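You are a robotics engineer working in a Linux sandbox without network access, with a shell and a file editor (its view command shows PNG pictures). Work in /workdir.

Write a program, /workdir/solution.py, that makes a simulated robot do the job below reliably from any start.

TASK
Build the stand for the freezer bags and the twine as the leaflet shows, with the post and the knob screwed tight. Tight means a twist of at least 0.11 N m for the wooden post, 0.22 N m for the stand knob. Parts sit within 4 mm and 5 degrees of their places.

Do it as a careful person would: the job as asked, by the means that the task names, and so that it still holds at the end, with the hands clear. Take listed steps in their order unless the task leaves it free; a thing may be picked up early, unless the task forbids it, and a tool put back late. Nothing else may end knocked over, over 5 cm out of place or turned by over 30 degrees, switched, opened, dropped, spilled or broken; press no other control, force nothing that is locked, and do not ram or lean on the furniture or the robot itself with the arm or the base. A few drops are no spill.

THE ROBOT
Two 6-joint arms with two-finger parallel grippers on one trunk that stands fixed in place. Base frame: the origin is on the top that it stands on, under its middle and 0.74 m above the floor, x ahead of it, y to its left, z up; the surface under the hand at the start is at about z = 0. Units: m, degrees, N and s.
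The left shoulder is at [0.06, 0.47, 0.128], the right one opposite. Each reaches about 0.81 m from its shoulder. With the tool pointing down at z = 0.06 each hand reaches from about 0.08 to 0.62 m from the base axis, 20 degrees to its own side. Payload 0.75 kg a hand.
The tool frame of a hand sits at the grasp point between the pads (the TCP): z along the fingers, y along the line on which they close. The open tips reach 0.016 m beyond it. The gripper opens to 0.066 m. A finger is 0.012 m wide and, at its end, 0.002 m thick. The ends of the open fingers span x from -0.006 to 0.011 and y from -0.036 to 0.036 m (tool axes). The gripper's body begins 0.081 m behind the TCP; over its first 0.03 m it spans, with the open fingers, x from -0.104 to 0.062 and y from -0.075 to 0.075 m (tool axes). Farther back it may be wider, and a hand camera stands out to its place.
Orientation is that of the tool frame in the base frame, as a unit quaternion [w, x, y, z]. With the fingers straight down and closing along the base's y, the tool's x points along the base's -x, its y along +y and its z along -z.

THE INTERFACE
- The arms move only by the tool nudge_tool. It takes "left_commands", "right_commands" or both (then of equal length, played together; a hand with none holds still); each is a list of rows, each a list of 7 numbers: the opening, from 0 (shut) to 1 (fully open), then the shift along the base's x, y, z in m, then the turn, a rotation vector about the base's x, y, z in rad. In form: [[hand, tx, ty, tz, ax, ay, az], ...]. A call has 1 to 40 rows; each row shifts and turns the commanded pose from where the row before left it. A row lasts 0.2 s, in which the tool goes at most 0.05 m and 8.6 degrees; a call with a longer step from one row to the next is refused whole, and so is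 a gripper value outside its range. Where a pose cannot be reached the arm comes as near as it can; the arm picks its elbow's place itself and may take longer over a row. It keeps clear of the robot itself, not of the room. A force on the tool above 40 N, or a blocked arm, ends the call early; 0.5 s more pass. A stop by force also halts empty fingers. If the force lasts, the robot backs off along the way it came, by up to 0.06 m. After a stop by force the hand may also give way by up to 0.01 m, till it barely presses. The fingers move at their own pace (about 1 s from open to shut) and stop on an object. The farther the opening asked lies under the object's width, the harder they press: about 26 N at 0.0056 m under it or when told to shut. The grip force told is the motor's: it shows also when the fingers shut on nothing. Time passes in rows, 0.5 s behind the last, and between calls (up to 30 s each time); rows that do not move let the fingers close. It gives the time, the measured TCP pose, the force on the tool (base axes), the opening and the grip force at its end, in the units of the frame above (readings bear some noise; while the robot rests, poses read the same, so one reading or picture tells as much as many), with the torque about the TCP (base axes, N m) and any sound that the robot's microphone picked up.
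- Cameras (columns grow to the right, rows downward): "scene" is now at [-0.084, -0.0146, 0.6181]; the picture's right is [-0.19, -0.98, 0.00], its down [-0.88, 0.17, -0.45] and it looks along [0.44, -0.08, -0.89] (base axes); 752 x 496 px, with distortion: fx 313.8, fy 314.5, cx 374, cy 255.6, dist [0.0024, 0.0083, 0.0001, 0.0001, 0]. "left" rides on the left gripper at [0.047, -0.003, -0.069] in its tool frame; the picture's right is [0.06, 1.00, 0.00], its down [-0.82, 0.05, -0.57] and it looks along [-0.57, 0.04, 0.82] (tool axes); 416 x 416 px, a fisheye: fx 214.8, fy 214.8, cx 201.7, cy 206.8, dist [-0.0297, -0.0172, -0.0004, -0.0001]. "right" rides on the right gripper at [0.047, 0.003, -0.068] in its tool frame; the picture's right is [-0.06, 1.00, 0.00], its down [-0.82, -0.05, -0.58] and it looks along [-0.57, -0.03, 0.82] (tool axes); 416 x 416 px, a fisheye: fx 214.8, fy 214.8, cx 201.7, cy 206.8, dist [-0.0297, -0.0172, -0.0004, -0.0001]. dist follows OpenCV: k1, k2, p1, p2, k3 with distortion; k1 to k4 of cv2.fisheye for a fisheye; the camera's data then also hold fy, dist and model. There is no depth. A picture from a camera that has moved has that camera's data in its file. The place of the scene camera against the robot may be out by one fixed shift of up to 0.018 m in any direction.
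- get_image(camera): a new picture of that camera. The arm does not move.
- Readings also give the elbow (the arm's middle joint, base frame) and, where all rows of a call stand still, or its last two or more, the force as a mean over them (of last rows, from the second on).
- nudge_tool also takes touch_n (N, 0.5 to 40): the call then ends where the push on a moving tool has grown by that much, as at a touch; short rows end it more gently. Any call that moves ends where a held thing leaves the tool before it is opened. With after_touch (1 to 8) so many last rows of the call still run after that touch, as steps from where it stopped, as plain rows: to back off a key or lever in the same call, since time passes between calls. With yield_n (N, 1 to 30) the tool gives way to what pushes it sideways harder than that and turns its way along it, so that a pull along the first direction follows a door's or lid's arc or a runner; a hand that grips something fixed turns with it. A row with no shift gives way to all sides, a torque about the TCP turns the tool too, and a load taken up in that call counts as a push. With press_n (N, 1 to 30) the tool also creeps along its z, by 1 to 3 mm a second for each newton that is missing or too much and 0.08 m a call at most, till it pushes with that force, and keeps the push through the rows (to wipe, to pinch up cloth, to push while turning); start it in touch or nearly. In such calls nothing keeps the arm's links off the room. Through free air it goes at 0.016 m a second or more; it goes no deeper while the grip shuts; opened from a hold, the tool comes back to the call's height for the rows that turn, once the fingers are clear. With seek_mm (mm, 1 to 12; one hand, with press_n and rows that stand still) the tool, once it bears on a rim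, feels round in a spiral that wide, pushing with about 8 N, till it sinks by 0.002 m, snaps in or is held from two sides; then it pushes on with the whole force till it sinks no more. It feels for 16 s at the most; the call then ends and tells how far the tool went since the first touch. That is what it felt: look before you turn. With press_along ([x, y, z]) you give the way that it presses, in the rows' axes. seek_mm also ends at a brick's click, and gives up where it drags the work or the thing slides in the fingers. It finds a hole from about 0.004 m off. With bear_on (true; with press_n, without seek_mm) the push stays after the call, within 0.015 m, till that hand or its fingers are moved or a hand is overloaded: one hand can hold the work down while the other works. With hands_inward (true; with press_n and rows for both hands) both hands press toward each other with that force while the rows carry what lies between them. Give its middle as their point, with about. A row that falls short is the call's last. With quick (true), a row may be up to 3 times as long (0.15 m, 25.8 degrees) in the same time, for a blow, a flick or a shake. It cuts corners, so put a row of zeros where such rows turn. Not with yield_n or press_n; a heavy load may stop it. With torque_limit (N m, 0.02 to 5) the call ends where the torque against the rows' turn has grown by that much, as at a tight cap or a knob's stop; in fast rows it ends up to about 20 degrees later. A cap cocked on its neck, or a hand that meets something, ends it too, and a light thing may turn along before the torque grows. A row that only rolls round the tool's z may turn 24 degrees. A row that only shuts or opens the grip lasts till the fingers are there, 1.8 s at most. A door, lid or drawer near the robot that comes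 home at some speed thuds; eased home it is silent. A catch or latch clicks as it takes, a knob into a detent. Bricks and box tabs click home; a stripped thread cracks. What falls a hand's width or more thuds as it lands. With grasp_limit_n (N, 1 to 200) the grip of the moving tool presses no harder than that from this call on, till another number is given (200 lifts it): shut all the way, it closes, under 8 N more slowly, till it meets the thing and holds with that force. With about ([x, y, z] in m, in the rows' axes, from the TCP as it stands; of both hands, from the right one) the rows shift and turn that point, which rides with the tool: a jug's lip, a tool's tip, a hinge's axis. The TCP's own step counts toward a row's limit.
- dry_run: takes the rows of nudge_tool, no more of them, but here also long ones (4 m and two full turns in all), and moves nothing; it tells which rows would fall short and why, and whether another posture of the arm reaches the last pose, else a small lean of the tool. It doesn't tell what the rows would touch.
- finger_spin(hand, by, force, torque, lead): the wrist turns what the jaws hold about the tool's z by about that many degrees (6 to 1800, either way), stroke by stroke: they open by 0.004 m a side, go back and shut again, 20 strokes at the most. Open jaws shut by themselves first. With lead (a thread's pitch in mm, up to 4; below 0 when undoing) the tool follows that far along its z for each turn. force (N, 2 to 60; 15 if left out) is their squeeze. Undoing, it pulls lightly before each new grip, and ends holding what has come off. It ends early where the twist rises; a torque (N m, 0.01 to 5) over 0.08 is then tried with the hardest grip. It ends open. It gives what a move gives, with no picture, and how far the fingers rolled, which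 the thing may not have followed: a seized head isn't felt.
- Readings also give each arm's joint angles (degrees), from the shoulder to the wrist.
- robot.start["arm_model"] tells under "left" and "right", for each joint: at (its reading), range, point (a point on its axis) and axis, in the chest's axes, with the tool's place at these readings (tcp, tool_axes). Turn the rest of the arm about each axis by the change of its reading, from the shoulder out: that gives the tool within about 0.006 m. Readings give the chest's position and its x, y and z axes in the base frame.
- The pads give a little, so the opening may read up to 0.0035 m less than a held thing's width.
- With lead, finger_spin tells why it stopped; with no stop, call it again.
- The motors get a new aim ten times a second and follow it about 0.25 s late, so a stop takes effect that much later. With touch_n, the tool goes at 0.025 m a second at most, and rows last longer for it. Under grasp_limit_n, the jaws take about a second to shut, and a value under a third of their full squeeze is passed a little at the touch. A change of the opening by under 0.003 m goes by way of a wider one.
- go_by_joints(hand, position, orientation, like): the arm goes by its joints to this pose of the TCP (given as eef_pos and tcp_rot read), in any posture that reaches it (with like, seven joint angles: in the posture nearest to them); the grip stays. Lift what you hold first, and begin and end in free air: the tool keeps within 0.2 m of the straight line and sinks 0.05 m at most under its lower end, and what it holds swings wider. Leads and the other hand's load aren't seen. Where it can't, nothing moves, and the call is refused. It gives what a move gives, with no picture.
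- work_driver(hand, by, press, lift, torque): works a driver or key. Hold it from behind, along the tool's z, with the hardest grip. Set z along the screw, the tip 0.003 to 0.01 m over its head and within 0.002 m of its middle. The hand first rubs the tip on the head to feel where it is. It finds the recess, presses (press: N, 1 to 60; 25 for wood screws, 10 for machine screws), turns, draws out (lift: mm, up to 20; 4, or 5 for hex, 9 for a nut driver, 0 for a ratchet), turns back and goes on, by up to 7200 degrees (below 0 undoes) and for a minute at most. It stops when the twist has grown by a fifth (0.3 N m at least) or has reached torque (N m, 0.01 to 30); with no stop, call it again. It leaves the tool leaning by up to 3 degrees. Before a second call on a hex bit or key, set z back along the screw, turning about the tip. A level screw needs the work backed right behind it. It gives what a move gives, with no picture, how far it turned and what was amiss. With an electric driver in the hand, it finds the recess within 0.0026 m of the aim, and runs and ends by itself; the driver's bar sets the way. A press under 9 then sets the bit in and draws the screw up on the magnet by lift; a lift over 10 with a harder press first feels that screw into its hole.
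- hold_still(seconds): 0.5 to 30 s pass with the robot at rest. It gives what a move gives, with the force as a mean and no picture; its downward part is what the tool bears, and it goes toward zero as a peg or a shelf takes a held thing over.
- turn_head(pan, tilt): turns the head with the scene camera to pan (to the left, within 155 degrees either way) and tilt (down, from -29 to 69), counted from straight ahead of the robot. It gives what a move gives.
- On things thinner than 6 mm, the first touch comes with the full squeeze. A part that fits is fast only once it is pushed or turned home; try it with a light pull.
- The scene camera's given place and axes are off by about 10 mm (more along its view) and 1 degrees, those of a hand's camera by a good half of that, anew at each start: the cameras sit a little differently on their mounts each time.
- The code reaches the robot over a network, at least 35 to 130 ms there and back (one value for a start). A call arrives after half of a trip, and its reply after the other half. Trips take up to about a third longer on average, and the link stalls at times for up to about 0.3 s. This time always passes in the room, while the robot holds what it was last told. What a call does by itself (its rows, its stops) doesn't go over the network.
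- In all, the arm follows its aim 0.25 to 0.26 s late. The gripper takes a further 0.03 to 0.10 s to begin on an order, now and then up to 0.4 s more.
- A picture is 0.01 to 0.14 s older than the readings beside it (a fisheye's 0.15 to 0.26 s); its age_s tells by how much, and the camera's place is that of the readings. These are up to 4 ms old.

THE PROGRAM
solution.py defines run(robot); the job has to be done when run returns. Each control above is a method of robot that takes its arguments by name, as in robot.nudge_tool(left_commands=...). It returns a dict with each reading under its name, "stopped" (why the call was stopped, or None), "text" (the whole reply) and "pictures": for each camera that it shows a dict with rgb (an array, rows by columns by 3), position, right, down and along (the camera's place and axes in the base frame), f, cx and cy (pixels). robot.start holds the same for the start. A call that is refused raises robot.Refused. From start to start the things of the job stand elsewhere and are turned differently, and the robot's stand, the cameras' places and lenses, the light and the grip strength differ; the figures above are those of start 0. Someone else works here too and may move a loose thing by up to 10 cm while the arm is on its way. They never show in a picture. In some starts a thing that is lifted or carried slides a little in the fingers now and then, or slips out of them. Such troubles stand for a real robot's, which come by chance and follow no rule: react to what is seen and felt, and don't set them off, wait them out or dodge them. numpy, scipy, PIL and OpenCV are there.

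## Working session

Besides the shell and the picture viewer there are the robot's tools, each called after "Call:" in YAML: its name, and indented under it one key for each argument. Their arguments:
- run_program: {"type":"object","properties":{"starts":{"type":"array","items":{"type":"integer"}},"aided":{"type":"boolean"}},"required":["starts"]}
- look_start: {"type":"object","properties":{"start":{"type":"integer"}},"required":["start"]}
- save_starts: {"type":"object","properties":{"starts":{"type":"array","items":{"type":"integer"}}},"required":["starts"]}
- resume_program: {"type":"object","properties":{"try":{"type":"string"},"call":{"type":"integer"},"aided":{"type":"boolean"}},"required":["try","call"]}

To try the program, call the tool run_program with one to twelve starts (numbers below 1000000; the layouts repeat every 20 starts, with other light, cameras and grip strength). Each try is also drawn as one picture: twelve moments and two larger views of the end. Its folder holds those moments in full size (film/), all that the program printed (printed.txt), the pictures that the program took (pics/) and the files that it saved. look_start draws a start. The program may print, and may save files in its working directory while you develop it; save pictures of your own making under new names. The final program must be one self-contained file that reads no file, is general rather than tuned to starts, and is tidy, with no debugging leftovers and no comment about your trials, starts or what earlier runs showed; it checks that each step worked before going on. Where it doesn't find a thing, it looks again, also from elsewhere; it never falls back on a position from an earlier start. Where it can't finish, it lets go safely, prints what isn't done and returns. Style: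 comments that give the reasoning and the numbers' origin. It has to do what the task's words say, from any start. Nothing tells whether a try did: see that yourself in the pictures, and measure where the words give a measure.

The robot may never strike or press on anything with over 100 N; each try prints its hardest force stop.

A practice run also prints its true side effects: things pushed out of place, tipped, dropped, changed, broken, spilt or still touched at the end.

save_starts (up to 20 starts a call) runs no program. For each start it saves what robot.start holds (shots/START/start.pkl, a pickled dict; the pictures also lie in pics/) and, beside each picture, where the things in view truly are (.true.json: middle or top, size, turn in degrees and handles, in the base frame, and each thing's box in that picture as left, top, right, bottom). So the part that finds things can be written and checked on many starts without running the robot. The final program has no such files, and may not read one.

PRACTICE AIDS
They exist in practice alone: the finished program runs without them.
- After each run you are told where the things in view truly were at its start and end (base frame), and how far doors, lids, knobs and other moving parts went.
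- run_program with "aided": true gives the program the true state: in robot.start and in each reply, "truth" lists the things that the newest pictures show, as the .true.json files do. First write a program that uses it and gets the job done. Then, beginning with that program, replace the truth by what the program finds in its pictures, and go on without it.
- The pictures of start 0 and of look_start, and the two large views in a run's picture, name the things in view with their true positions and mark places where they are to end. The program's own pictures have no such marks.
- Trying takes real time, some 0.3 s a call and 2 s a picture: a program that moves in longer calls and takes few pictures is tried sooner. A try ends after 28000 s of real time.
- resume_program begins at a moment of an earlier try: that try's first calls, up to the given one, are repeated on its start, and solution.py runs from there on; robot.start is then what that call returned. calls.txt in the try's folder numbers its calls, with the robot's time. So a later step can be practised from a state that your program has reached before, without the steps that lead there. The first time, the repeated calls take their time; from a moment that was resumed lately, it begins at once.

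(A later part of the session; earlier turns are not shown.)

View /workdir/v/a.png

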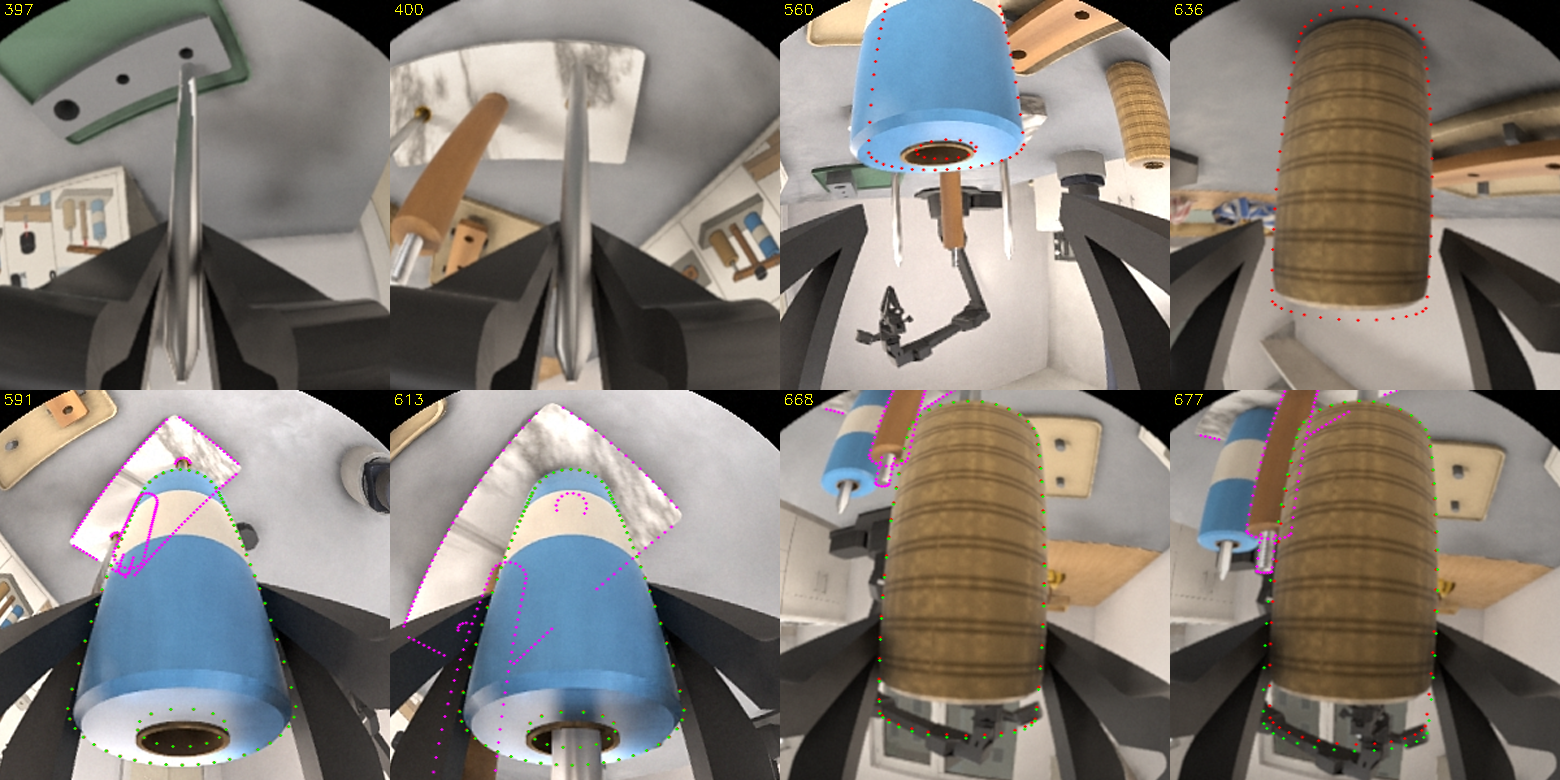

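```bash
cd /workdir && wc -l src/*.py && cat build.sh && cat ed.py
```

```text
  133 src/10_geometry.py
  243 src/20_camera.py
  182 src/30_shapes.py
   66 src/35_hand.py
  192 src/40_find.py
  263 src/50_robot.py
  110 src/60_plan.py
  245 src/70_skills.py
  161 src/80_job.py
 1595 total
#!/bin/sh
cd /workdir; cat src/*.py > k.py
if [ "$1" = dev ]; then shift; cat k.py dev.py "$@" > solution.py; else cp k.py solution.py; fi
python3 -c "import ast;ast.parse(open('solution.py').read())"
import glob
def sub(n,a,b):
    f=glob.glob(f'/workdir/src/{n}*')[0] if str(n)[0].isdigit() else '/workdir/'+n; s=open(f).read()
    assert s.count(a)==1,(f,s.count(a),a[:70]); open(f,'w').write(s.replace(a,b))
def between(n,a,z,b):
    "replace from the start of a up to (not including) z"
    f=glob.glob(f'/workdir/src/{n}*')[0] if str(n)[0].isdigit() else '/workdir/'+n; s=open(f).read()
    assert s.count(a)==1,(f,s.count(a),a[:70]); i=s.index(a); j=s.index(z,i+1) if z else len(s); open(f,'w').write(s[:i]+b+s[j:])
```

```bash
cd /workdir && cat src/10_geometry.py src/20_camera.py
```

```text
import cv2
import numpy as np
from numpy.linalg import inv
from scipy.sparse.csgraph import dijkstra
from scipy.spatial.transform import Rotation

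# ---------------------------------------------------------------- geometry
# Poses are 4 x 4 matrices in the robot's base frame; lengths are in m, angles in rad.

X, Y, Z = np.eye(3)
FLAT = np.array([1.0, 1.0, 0.0])
DEG = np.pi / 180


def first(entry):
    return entry[0]


def norm(v):
    return np.linalg.norm(v, axis=-1)


def unit(v):
    v = np.asarray(v, float)
    return v / np.maximum(norm(v), 1e-12)[..., None]


def rot(vector):
    return cv2.Rodrigues(np.asarray(vector, float))[0]


def rotvec(matrix):
    return Rotation.from_matrix(matrix).as_rotvec()


def swing(a, b):
    """The shortest rotation vector that takes the direction a to b."""
    axis = np.cross(a, b)
    return unit(axis) * np.arctan2(norm(axis), np.dot(a, b))


def heading(v):
    return np.arctan2(v[..., 1], v[..., 0])


def pose(position=(0, 0, 0), axes=np.eye(3)):
    """One pose, or a stack of them."""
    T = np.zeros(np.broadcast_shapes(np.shape(position)[:-1], np.shape(axes)[:-2]) + (4, 4))
    T[..., :3, :3], T[..., :3, 3], T[..., 3, 3] = axes, position, 1
    return T


def spin(axis, angles):
    """Poses that turn about an axis through the origin."""
    K, angles = np.cross(np.eye(3), axis), np.asarray(angles)[..., None, None]
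    return pose(axes=np.eye(3) + np.sin(angles) * K + (1 - np.cos(angles)) * (K @ K))


def apply(T, points):
    """Points carried by a pose; by a stack of poses, one set of points for each."""
    origin = T[..., None, :3, 3] if T.ndim > 2 else T[:3, 3]
    return np.asarray(points, float) @ np.swapaxes(T[..., :3, :3], -1, -2) + origin


def shifted(T, shift):
    return pose(T[..., :3, 3] + shift, T[..., :3, :3])


def turned(T, vector, pivot):
    R = rot(vector)
    return pose(pivot - R @ pivot, R) @ T


def moved(T, step, pivot):
    """T turned by step[3:] about the pivot and then shifted by step[:3]."""
    return shifted(turned(T, step[3:], pivot), step[:3])


def gap(A, B, pivot):
    """The step for moved() that takes the pose A to B."""
    D = B @ inv(A)
    return np.r_[apply(D, pivot) - pivot, rotvec(D[:3, :3])]


def grid(*axes):
    return np.stack(np.meshgrid(*axes, indexing="ij"), -1).reshape(-1, len(axes))


# ---------------------------------------------------------------- kinematics
# Link lengths and ranges as robot.start["arm_model"] gives them. The six joints are waist,
# shoulder, elbow, forearm roll, wrist pitch and wrist roll, all counted as on the right arm.

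SHOULDERS = {"left": np.array([0.06, 0.47, 0.128]), "right": np.array([0.06, -0.47, 0.128])}
UPPER_ARM, CRANK = np.hypot(0.3, 0.0596), np.arctan2(0.0596, 0.3)
FOREARM, HAND = 0.3, 0.1997
# The working ranges also stay clear of the stretched elbow and of the straight wrist, where
# small moves of the tool would call for large ones of the joints.
JOINT_LOW = np.array([-170, -70, 36, -150, 15, -165]) * DEG
JOINT_HIGH = np.array([170, 66, 160, 150, 120, 165]) * DEG
JOINT_AXES = np.array([Z, Y, Y, Z, Y, Z])
DOWN = np.diag([-1.0, 1.0, -1.0])


def chain(side, q):
    """The frames of the six joints, each turned by its own angle."""
    waist, shoulder, elbow, twist, pitch, roll = np.moveaxis(q, -1, 0)
    frames = [pose(SHOULDERS[side]) @ spin(Z, waist)]
    for link in (spin(Y, shoulder + CRANK), pose(Z * UPPER_ARM) @ spin(Y, elbow - CRANK),
                 pose(Z * FOREARM) @ spin(Z, twist), spin(Y, pitch), spin(Z, roll) @ pose(Z * HAND)):
        frames.append(frames[-1] @ link)
    return frames


def forward(side, q):
    return chain(side, q)[-1]


def joints(side, T):
    """Joint angles for tool poses, elbow up. Out of reach gives the stretched arm."""
    w = T[..., :3, 3] - HAND * T[..., :3, 2] - SHOULDERS[side]
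    bend = np.arccos(np.clip((norm(w) ** 2 - UPPER_ARM**2 - FOREARM**2) / (2 * UPPER_ARM * FOREARM), -1, 1))
    lift = np.arctan2(FOREARM * np.sin(bend), UPPER_ARM + FOREARM * np.cos(bend))
    waist, shoulder, elbow = heading(w), np.arctan2(norm(w[..., :2]), w[..., 2]) - lift - CRANK, bend + CRANK
    M = spin(Y, -shoulder - elbow) @ spin(Z, -waist) @ T
    return np.stack([waist, shoulder, elbow, heading(M[..., 2]), np.arccos(np.clip(M[..., 2, 2], -1, 1)),
                     np.arctan2(M[..., 2, 1], -M[..., 2, 0])], -1)


def aimed(bearing, lean, roll):
    """Tool axes: fingers down, leaned so that they point toward the bearing, then rolled."""
    return rot(Z * bearing) @ rot(-Y * lean) @ DOWN @ rot(Z * roll)


# ---------------------------------------------------------------- pictures


def sample(image, pixels):
    """The image's values at pixel positions of any array shape."""
    flat = np.asarray(pixels, np.float32).reshape(-1, 2)
    count = len(flat)
    padded = np.pad(flat, ((0, -count % 256 if count else 256), (0, 0))).reshape(-1, 256, 2)
    values = cv2.remap(image, padded, None, cv2.INTER_CUBIC, borderMode=cv2.BORDER_REPLICATE)
    return values.reshape(-1, *image.shape[2:])[:count].reshape(pixels.shape[:-1] + image.shape[2:])


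class View:
    """A picture with its lens and the camera's pose (axes: right, down, along)."""

    def __init__(self, picture):
        self.rgb = cv2.GaussianBlur(picture["rgb"].astype(np.float32), (0, 0), 0.6)
        axes = np.array([picture["right"], picture["down"], picture["along"]], float).T
        self.pose = pose(picture["position"], rot(rotvec(axes)))
        self.focal = np.array([picture["f"], picture["fy"]])
        self.centre = np.array([picture["cx"], picture["cy"]])
        self.dist = np.array(picture["dist"], float)
        self.fisheye = picture["model"] == "fisheye"
        # Pixels that show nothing of the room: the border, a fisheye's black corners (its
        # image circle has a radius of 230 px) and, set by the arm, the fingers.
        self.blind = np.ones(self.rgb.shape[:2], np.float32)
        self.blind[3:-3, 3:-3] = 0
        if self.fisheye:
            self.blind[norm(self.pixels() - self.centre) > 222] = 1
        self.softened = {}

    def soft(self, blur):
        """The logarithm of the blurred picture, in which a contrast is the same in any light."""
        if blur not in self.softened:
            self.softened[blur] = np.log(cv2.GaussianBlur(self.rgb, (0, 0), blur / 2) + 6)
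        return self.softened[blur]

    def likeness(self, colour):
        """For each pixel, how well (0 to 1) it suits a colour.

        A colour is a range each of lightness, redness and blueness. All three are counted from
        the grey table's, which takes out the lamp's and the camera's cast."""
        table = self.project(grid(np.arange(0, 0.5, 0.02), np.arange(-0.45, 0.45, 0.02), [0]))
        table = np.vstack([table[self.shows(table)], self.centre])
        red, green, blue = cv2.split(self.soft(1) - np.median(sample(self.soft(1), table), 0))
        likeness = 1
        for value, (low, high), fade in zip(((red + green + blue) / 3, red - green, blue - green),
                                            colour, (0.25, 0.07, 0.08)):
            likeness = likeness * np.clip(1 - np.maximum(low - value, value - high) / fade, 0, 1)
        return likeness.astype(np.float32)

    @property
    def eye(self):
        return self.pose[:3, 3]

    def pixels(self):
        return np.moveaxis(np.indices(self.blind.shape)[::-1], 0, -1).astype(float)

    def project(self, points):
        x, y, z = np.moveaxis((np.asarray(points, float) - self.eye) @ self.pose[:3, :3], -1, 0)
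        k = self.dist
        if self.fisheye:
            r = np.hypot(x, y) + 1e-12
            angle = np.minimum(np.arctan2(r, z), 1.5)
            scale = angle * np.polyval([*k[::-1], 1], angle**2) / r
            u, v = x * scale, y * scale
        else:
            z = np.maximum(z, 0.3 * np.hypot(x, y))
            a, b = x / z, y / z
            r2 = a * a + b * b
            scale = np.polyval([k[4], k[1], k[0], 1], r2)
            u = a * scale + 2 * k[2] * a * b + k[3] * (r2 + 2 * a * a)
            v = b * scale + 2 * k[3] * a * b + k[2] * (r2 + 2 * b * b)
        return np.stack([u, v], -1) * self.focal + self.centre

    def rays(self, pixels):
        d = (np.asarray(pixels, float) - self.centre) / self.focal
        if self.fisheye:
            angle = r = norm(d)[..., None]
            for _ in range(8):
                angle = np.minimum(r / np.polyval([*self.dist[::-1], 1], angle**2), 1.5)
            local = np.concatenate([unit(d) * np.sin(angle), np.cos(angle)], -1)
        else:
            d = cv2.undistortPoints(d.reshape(-1, 1, 2), np.eye(3), self.dist).reshape(d.shape)
            local = unit(np.concatenate([d, np.ones_like(d[..., :1])], -1))
        return local @ self.pose[:3, :3].T

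    def shows(self, pixels):
        return sample(self.blind, pixels) < 0.5

    def cover(self, balls):
        """Marks spheres (x, y, z, radius) that stand before the camera as blind."""
        for ball in balls[(balls[:, :3] - self.eye) @ self.pose[:3, 2] > 2 * balls[:, 3]]:
            skin = self.project(ball[:3] + ball[3] * unit(grid(*[[-1, 0, 1]] * 3)))
            cv2.fillConvexPoly(self.blind, cv2.convexHull(skin.astype(np.int32)), 1)

    def trace(self, outline):
        """An outline in the picture: its pixels and the unit normals that point outward."""
        points, along, outward = np.moveaxis(outline, -2, 0)[:3]
        pixels = self.project(points)
        normals = unit(self.project(points + 1e-4 * along) - pixels)[..., ::-1] * [-1, 1]
        side = np.sum((self.project(points + 1e-4 * outward) - pixels) * normals, -1)
        return pixels, normals * np.where(side < 0, -1, 1)[..., None]

    def edges(self, pixels, normals, contrast, reach):
        """The likeliest edge within reach (px) along each normal: its offset and a weight.

        contrast is the direction in RGB in which the inside differs from the outside, or
        zero where any change of colour counts."""
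        steps = np.arange(-reach - 1, reach + 1.1, 0.5)
        line = pixels[:, None] + steps[:, None] * normals[:, None]
        beside = normals[:, None, ::-1] * [-1, 1]
        profile = sum(sample(self.rgb, line + k * beside) for k in (-1, 0, 1)) / 3
        change = profile[:, :-2] - profile[:, 2:]
        slope = np.where(contrast.any(1)[:, None],
                         np.maximum(np.sum(change * contrast[:, None], -1), 0), norm(change))
        before, here, after = slope[:, :-2], slope[:, 1:-1], slope[:, 2:]
        steps = steps[2:-2]
        merit = ((here > before) & (here >= after)) * np.sqrt(here) * np.exp(-(steps / reach) ** 2 / 2)
        best = np.arange(len(pixels)), merit.argmax(1)
        bend = np.maximum(2 * here[best] - before[best] - after[best], 1e-6)
        offsets = steps[best[1]] + np.clip((after[best] - before[best]) / bend / 4, -0.25, 0.25)
        # Grain makes slopes of 2 to 3 grey levels a pixel; from 8 on an edge counts fully.
        weights = np.clip((here[best] - 2.5) / 5.5, 0, 1) * (merit[best] > 0)
        return offsets, weights * self.shows(pixels + offsets[:, None] * normals)


# An outline is an array (n, 4, 3): for each of its samples the point, the direction along the
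# edge, a direction out of the thing, and the expected contrast (see View.edges).

ANY, LIGHTER, DARKER, LESS_BLUE = np.zeros(3), unit([1, 1, 1]), unit([-1, -1, -1]), -Z


def line(a, b, count, outward, contrast=ANY):
    a, b = np.asarray(a, float), np.asarray(b, float)
    points = a + (b - a) * (np.arange(count)[:, None] + 0.5) / count
    return np.stack(np.broadcast_arrays(points, unit(b - a), outward, contrast), 1)


def arc(centre, radius, count, middle=0.0, half=np.pi, contrast=ANY):
    angles = middle + half * ((2 * np.arange(count) + 1) / count - 1)
    outward = np.stack([np.cos(angles), np.sin(angles), 0 * angles], 1)
    return np.stack(np.broadcast_arrays(centre + radius * outward, np.cross(Z, outward), outward, contrast), 1)


def placed(T, outline):
    """An outline taken from a thing's own frame to the pose T, or to each of a stack."""
    result = np.broadcast_to(outline, T.shape[:-2] + outline.shape).copy()
    result[..., :3, :] = outline[:, :3] @ np.swapaxes(T[..., None, :3, :3], -1, -2)
    result[..., 0, :] += T[..., None, :3, 3]
    return result


def in_sight(eye, points, screens):
    """Which points none of the screening things hides, or nearly hides, from the eye."""
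    shares = np.linspace(0.05, 0.99, 70)[:, None]
    rays = eye + (points - eye) * shares[..., None]
    slack = np.minimum(0.01 * shares, 0.25 * (1 - shares)) * norm(points - eye)
    seen = np.ones(len(points), bool)
    for thing in screens:
        seen &= (thing.distance(rays) > slack).all(0)
    return seen


def doubt(shifts, turns, axes=np.eye(3)):
    """The covariance of a step (see moved), from its spreads along and about the given axes."""
    frame = np.kron(np.eye(2), axes)
    return frame @ np.diag(np.r_[np.ones(3) * shifts, np.ones(3) * turns] ** 2 + 1e-12) @ frame.T


class Fit:
    """The pose at which a shape's outline lies on the picture's edges.

    covariance says how far the guess may be off, as a step about the pivot. support is the
    share of the visible outline that met an edge, count the number of such samples, and
    information the inverse covariance of what the picture alone says."""

    def __init__(self, view, shape, guess, covariance, pivot=None, screens=(), reach=5, step=np.zeros(6)):
        pivot = guess[:3, 3] if pivot is None else pivot
        self.prior, self.step, self.pose = inv(covariance), step.copy(), moved(guess, step, pivot)
        swell = 0
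        for index, reach in enumerate(np.r_[np.geomspace(reach, 2, 4), 2]):
            if index % 3 == 0:
                whole = shape.outline(apply(inv(self.pose), view.eye))
                own = whole[in_sight(view.eye, apply(self.pose, whole[:, 0]), screens)]
            outline = placed(self.pose, own)
            points = outline[:, 0]
            pixels, normals = view.trace(outline)
            visible = view.shows(pixels)
            offsets, weights = view.edges(pixels, normals, outline[:, 3], reach)
            weights = weights * visible
            slopes = np.stack([np.sum((view.project(points + 1e-5 * axis) - pixels) * normals, 1) / 1e-5
                               for axis in (X, Y, Z)], 1)
            slopes = np.hstack([slopes, np.cross(points - pivot - self.step[:3], slopes)])
            for _ in range(4):
                misses = offsets - np.sum((view.project(apply(self.pose, own[:, 0])) - pixels) * normals, 1)
                # Single edges are good to 0.2 px, but neighbours err together: count 0.6 px.
                trust = weights / (1 + (3 * (misses - swell) / reach) ** 2) ** 2 / 0.6**2
                # Glare and blur swell or shrink the whole outline by about 0.7 px, which must
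                # not be taken for nearness.
                shares = trust / (trust.sum() + 1 / 0.7**2)
                swell, pull = shares @ misses, (slopes - shares @ slopes).T * trust
                self.information = pull @ slopes
                self.step += np.linalg.solve(self.information + self.prior, pull @ misses - self.prior @ self.step)
                self.pose = moved(guess, self.step, pivot)
        self.count = np.sum(weights * (np.abs(misses - np.clip(swell, -0.7, 0.7)) < 1))
        # A scrap of outline proves little, so at least 40 % of the whole counts as visible.
        self.support = self.count / max(visible.sum(), 0.4 * len(whole), 1)

    def merit(self):
        """The support, less what it took to get there from the guess."""
        return self.support - 0.004 * self.step @ self.prior @ self.step


def edge_merit(view, outlines, blur):
    """How well outlines (..., n, 4, 3) lie on edges when a few pixels (blur) don't matter."""
    image = view.soft(blur)
    pixels, normals = view.trace(outlines)
    change = sample(image, pixels - blur * normals) - sample(image, pixels + blur * normals)
    contrast = outlines[..., 3, :]
    step = np.where(contrast.any(-1), np.sum(change * contrast, -1), norm(change))
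    # Capped, so that the whole outline counts for more than a few hard edges.
    return np.mean(np.clip(step / 0.5, -0.5, 1) * view.shows(pixels), -1)


def search(view, shape, guess, covariance, screens=(), pivot=None):
    """A Fit whose guess may be many pixels off: it starts from the best of a cloud of poses."""
    pivot = guess[:3, 3] if pivot is None else pivot
    outline = placed(guess, shape.outline(apply(inv(guess), view.eye)))
    outline = outline[in_sight(view.eye, outline[:, 0], screens)]
    outline = placed(pose(-pivot), outline[::1 + len(outline) // 70])
    random, root = np.random.default_rng(0), np.linalg.cholesky(covariance)
    cloud = np.zeros((1, 6))
    for scatter, count, blur in ((1.2, 1500, 5), (0.35, 40, 3), (0.12, 30, 2)) if len(outline) else ():
        cloud = np.vstack([cloud, (cloud + scatter * random.normal(size=(count, *cloud.shape))).reshape(-1, 6)])
        steps = cloud @ root.T
        poses = pose(pivot + steps[:, :3], Rotation.from_rotvec(steps[:, 3:]).as_matrix())
        merit = edge_merit(view, placed(poses, outline), blur) - 0.002 * norm(cloud) ** 2
        cloud = cloud[np.argsort(-merit)[:15]]
    fits = [Fit(view, shape, guess, covariance, pivot, screens, 5, step) for step in (np.zeros(6), root @ cloud[0])]
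    return max(fits, key=Fit.merit)
```

```bash
cd /workdir && cat src/30_shapes.py src/35_hand.py
```

```text
# ---------------------------------------------------------------- shapes
# A shape's frame sits in the middle of its underside, z up. Each gives the distance of points
# to it, and its outline as seen from an eye.


def solid(*beyond):
    """The distance to a solid, from how far a point lies beyond each pair of its faces."""
    return np.sqrt(sum(np.maximum(b, 0) ** 2 for b in beyond)) + np.minimum(np.max(beyond, 0), 0)


class Round:
    """A turned part: a cylinder, perhaps with a bore, or with a stud or a point on top."""

    def __init__(self, radius, body, height=None, top_radius=0.0, bore=0.0, pointed=False, contrast=ANY):
        self.radius, self.body, self.height = radius, body, height or body
        self.top_radius, self.bore, self.pointed, self.contrast = top_radius, bore, pointed, contrast
        self.width = 2 * radius

    def distance(self, p):
        r, z = np.hypot(p[..., 0], p[..., 1]), p[..., 2]
        return np.minimum(solid(r - self.radius, np.abs(z - self.body / 2) - self.body / 2),
                          solid(r - self.top_radius, np.abs(z - self.height / 2) - self.height / 2))

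    def outline(self, eye):
        toward = heading(eye)
        # The eye's rays graze the side at this angle from its own bearing.
        graze = np.arccos(min(self.radius / max(norm(eye[:2]), 1e-9), 1))
        pieces = []
        for angle in (toward - graze, toward + graze) if graze > 0.3 else ():
            side = rot(Z * angle)[:, 0]
            foot, top = side * self.radius, side * self.top_radius
            pieces.append(line(foot, foot + Z * self.body, int(self.body / 0.006), side, self.contrast))
            if self.top_radius:
                pieces.append(line((foot if self.pointed else top) + Z * self.body, top + Z * self.height, 5, side))
        # Of a face that the eye sees, the far rim is the outline; of the other, the near one.
        far, near = (toward + np.pi, np.pi - graze), (toward, graze)
        for z, facing in ((0, eye[2] < 0), (self.body, eye[2] > self.body))[:1 if self.pointed else 2]:
            middle, half = far if facing else near
            pieces.append(arc(Z * z, self.radius, int(half * (3 + self.radius / 0.003)), middle, half, self.contrast))
            if facing and self.bore:
                pieces.append(arc(Z * z, self.bore, 14, contrast=DARKER))
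        if self.top_radius:
            pieces.append(arc(Z * self.height, self.top_radius, 7, *(far if eye[2] > self.height else near)))
        return np.concatenate(pieces)

    def balls(self):
        """Spheres (x, y, z, radius) that fill it: a row along its axis, or rings if it is stout."""
        size = min(self.radius, 0.008)
        ring = arc(0 * Z, self.radius - size, 8 if self.radius > size else 1)[:, 0]
        heights = np.linspace(size, self.height - size, int(self.height / 0.012) + 1)
        return np.array([[x, y, z, size] for z in heights for x, y, _ in ring])


class Slab:
    """A flat block, long along its x, with holes (x, radius) on its middle line."""

    def __init__(self, length, width, height, holes=(), hole_contrast=DARKER):
        self.length, self.width, self.height = length, width, height
        self.holes, self.hole_contrast = holes, hole_contrast

    def distance(self, p):
        return solid(np.abs(p[..., 0]) - self.length / 2, np.abs(p[..., 1]) - self.width / 2,
                     np.abs(p[..., 2] - self.height / 2) - self.height / 2)

    def sides(self):
        """For each side: its outward direction, its foot's middle and half its straight span."""
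        half = np.array([self.length, self.width, 0]) / 2
        return [(side, side * half, along * (0.95 * half - 0.003))
                for side, along in ((X, Y), (-X, Y), (Y, X), (-Y, X))]

    def outline(self, eye):
        pieces = [arc(X * x + Z * self.height, radius, 16, contrast=self.hole_contrast)
                  for x, radius in self.holes]
        for side, foot, span in self.sides():
            top = foot + Z * self.height
            # A side face that shows as a sliver (0.3 to 4 px) blurs its two edges into one.
            face = norm(np.cross(unit(np.cross(foot - eye, span)), unit(np.cross(top - eye, span))))
            face *= np.sign((eye - foot) @ side)
            for middle in [top] if face < 0.0015 else [top, foot] if face > 0.018 else []:
                pieces.append(line(middle - span, middle + span, int(norm(span) / 0.0027), side))
        return np.concatenate(pieces)

    def balls(self):
        size = self.height / 2
        return grid(np.linspace(-1, 1, 15) * (self.length / 2 - size),
                    np.linspace(-1, 1, 3) * (self.width / 2 - size), [size], [size])


class Tray(Slab):
    """A floor with a low rim, of which only the upper edge shows well."""

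    FLOOR = 0.004

    def distance(self, p):
        beyond = np.maximum(np.abs(p[..., 0]) - self.length / 2, np.abs(p[..., 1]) - self.width / 2)
        return np.minimum(solid(beyond, p[..., 2] - self.FLOOR),
                          solid(np.abs(beyond + 0.003) - 0.003, p[..., 2] - self.height))

    def outline(self, eye):
        return np.concatenate([line(foot + Z * self.height - span, foot + Z * self.height + span, 24, side)
                               for side, foot, span in self.sides()])


class Balls:
    """Spheres, as rows of x, y, z and radius."""

    def __init__(self, rows):
        self.rows = np.array(rows, float)

    def distance(self, p):
        centres = self.rows[:, :3]
        squares = norm(p)[..., None] ** 2 - 2 * p @ centres.T + norm(centres) ** 2
        return np.min(np.sqrt(np.abs(squares)) - self.rows[:, 3], -1)


class Thing:
    """A shape at a pose."""

    def __init__(self, shape, T):
        self.shape, self.pose = shape, T

    @property
    def foot(self):
        return self.pose[:3, 3]

    def distance(self, points):
        return self.shape.distance(apply(inv(self.pose), points))


class Group:
    """Things fixed to each other. The first ones give the outline; the others only take up room."""

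    def __init__(self, outlined, others=()):
        self.outlined, self.others = list(outlined), list(others)

    def distance(self, p):
        return np.min([member.distance(p) for member in self.outlined + self.others], 0)

    def outline(self, eye):
        pieces = []
        for member in self.outlined:
            outline = placed(member.pose, member.shape.outline(apply(inv(member.pose), eye)))
            rest = [other for other in self.outlined + self.others if other is not member]
            pieces.append(outline[in_sight(eye, outline[:, 0], rest)])
        return np.concatenate(pieces)


# ---------------------------------------------------------------- the kit
# Sizes are measured in close pictures. Colours are ranges for View.likeness.

SOCKET_X, SOCKET_FLOOR, BASE_TOP, STUD_TOP = 0.064, 0.006, 0.026, 0.040
MARBLE = Slab(0.216, 0.104, 0.024, [(-SOCKET_X, 0.0086), (SOCKET_X, 0.0086)], LESS_BLUE)
YOKE = Slab(0.168, 0.036, 0.010, [(-SOCKET_X, 0.006), (0, 0.005), (SOCKET_X, 0.006)])
POST = Round(0.012, 0.140, 0.162, top_radius=0.004)
ROD = Round(0.005, 0.167, 0.177, top_radius=0.002, pointed=True)
ROLL = Round(0.023, 0.130, bore=0.009)
SPOOL = Round(0.025, 0.100, bore=0.009)
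KNOB = Round(0.0177, 0.024, contrast=DARKER)

# The rack is part of its tray; the post and the two rods stand in it at these places.
RACK_PLACES = np.array([[0.056, 0.04, Tray.FLOOR], [-0.004, 0.04, Tray.FLOOR], [-0.058, 0.04, Tray.FLOOR]])
POST_TRAY = Group([Thing(Tray(0.2, 0.19, 0.01), pose()), Thing(Slab(0.178, 0.044, 0.03), pose([0, 0.04, Tray.FLOOR]))])
# The refill tray has two pegs, and two bars that bear the yoke.
BAR_TOP = 0.016
REFILL_TRAY = Group([Thing(Tray(0.21, 0.19, 0.01), pose())],
                    [Thing(Round(0.006, 0.02), pose([x, 0.04, 0])) for x in (-0.05, 0.05)]
                    + [Thing(Slab(0.01, 0.05, BAR_TOP), pose([x, -0.05, 0])) for x in (-0.035, 0.035)])
# An A3 board that leans back by 28 degrees, and the prop behind it. Its frame is at its lower edge.
BOARD = spin(X, 62 * DEG) @ pose([0, 0.1485, -Tray.FLOOR])
LEAFLET = Group([Thing(Tray(0.42, 0.297, Tray.FLOOR), BOARD)], [Thing(Slab(0.42, 0.08, 0.2), pose(Y * 0.155))])

WHITE = (0.15, 2), (-0.08, 0.08), (-0.1, 0.08)
GREY = (-0.7, 0.3), (-0.08, 0.08), (-0.06, 0.1)
BLACK = (-3, -0.45), (-0.11, 0.08), (-0.06, 0.12)
STEEL = (-2, 2), (-0.2, 0.2), (-0.2, 0.2)
WOOD = (-0.9, 0.3), (0.24, 0.5), (-0.7, -0.25)
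TWINE = (-0.7, 0.35), (0.1, 0.23), (-0.5, -0.2)
BEIGE = (-0.3, 0.6), (0.04, 0.17), (-0.33, -0.14)
BLUE = (-0.7, 0.7), (-0.8, -0.22), (0.1, 0.6)
GREEN = (-0.9, 0.2), (-0.5, -0.15), (-0.3, -0.06)


# ---------------------------------------------------------------- the hand

FULL_OPENING, FINGERTIP = 0.066, 0.016
# Spheres (x, y, z, radius; tool frame) that cover one finger, with y counted from its pad ...
FINGER_BALLS = np.array([(3, 1, 12, 4), (-1, 3, 3, 5), (5, 3, 3, 5), (-4, 6, -7, 7), (7, 6, -7, 7),
                         (-7, 10, -20, 9), (9, 10, -20, 9), (-11, 15, -35, 12), (11, 15, -35, 12),
                         (-13, 18, -52, 15), (13, 18, -52, 15), (-9, 18, -72, 15), (9, 18, -72, 15)]) / 1000
# ... and the rest of the hand: the fingers' rail, the camera, the body, its motor and the wrist.
HAND_BALLS = np.array([*grid([-9, 9], range(-63, 64, 21), [-94], [16]), (51, 0, -87, 12), (32, 0, -90, 8),
                       (-15, 0, -115, 34), (-62, 0, -128, 22), (-97, -12, -120, 24), (-97, 12, -120, 24),
                       (0, 0, -160, 42), (0, 0, -200, 40)]) / 1000
LINK_BALLS = grid([0], [0], np.linspace(0, 0.27, 7), [0.042])

# The cameras' nominal places in the tool frame, from the robot's description.
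MOUNTS = {"left": pose([0.0471, -0.0028, -0.068], rot([-0.4899, -0.4618, 1.4603])),
          "right": pose([0.047, 0.0028, -0.0677], rot([-0.4691, -0.498, 1.575]))}


class Fingers:
    """Both fingers at an opening, in the tool frame."""

    # Straight edges of one finger, triangulated from hand-camera pictures: both ends in mm
    # (y from the pad), the number of samples, and the side on which the room shows.
    EDGES = [((6.1, 0.1, 16.1), (-0.5, 0.0, 16.0), 4, Z),
             ((-2.89, 0.28, 13.25), (-23.41, 5.93, -44.77), 24, -X),
             ((17.55, 22.82, -31.84), (8.73, 2.97, 12.77), 20, Z),
             ((8.81, 5.85, -38.9), (9.42, 7.95, -45.5), 6, -X),
             ((13.77, 6.95, -47.69), (18.67, 7.56, -52.94), 8, -Z),
             ((17.58, 7.82, -55.82), (8.04, 7.62, -55.91), 8, Z),
             ((-18.51, 7.49, -57.55), (-19.04, 7.71, -61.97), 4, -X)]
    # Corners of a hull round that finger, in the same frame.
    HULL = [(8, -0.5, 17), (-2, -0.5, 17), (8, 3, 17), (-28, 6, -57), (-20, 6, -80),
            (27, 6, -52), (27, 6, -80), (24, 34, -47), (24, 34, -80)]

    def __init__(self, width):
        self.width = width

    def both(self, millimetres):
        points = np.array(millimetres) / 1000 + Y * self.width / 2
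        return points, points * [1, -1, 1]

    def outline(self, eye=None):
        return np.concatenate([line(*ends, count, outward, DARKER)
                               for a, b, count, outward in self.EDGES for ends in self.both([a, b])])

    def hide(self, view, tool):
        """Marks the fingers as blind in their camera's view."""
        for corners in self.both(self.HULL):
            between = corners[:, None, None] + (corners - corners[:, None])[:, :, None] * np.linspace(0, 1, 5)[:, None]
            hull = cv2.convexHull(view.project(apply(tool, between.reshape(-1, 3))).astype(np.int32))
            cv2.fillConvexPoly(view.blind, hull, 1)
            cv2.polylines(view.blind, [hull], True, 1, 5)


def find_mount(view, side, width):
    """Where the camera truly sits on the tool (up to 13 mm off), from the open fingers."""
    view.pose = MOUNTS[side]
    fingers = Fingers(width)
    shifts = grid(*[np.arange(-0.016, 0.0161, 0.002)] * 3)
    outlines = np.repeat(fingers.outline()[None, ::2], len(shifts), 0)
    outlines[:, :, 0] += shifts[:, None]
    guess = pose(shifts[edge_merit(view, outlines, 4).argmax()])
    fit = Fit(view, fingers, guess, doubt(0.005, 0.6 * DEG), pivot=view.eye, reach=10)
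    return fit.support, inv(fit.pose) @ MOUNTS[side]
```

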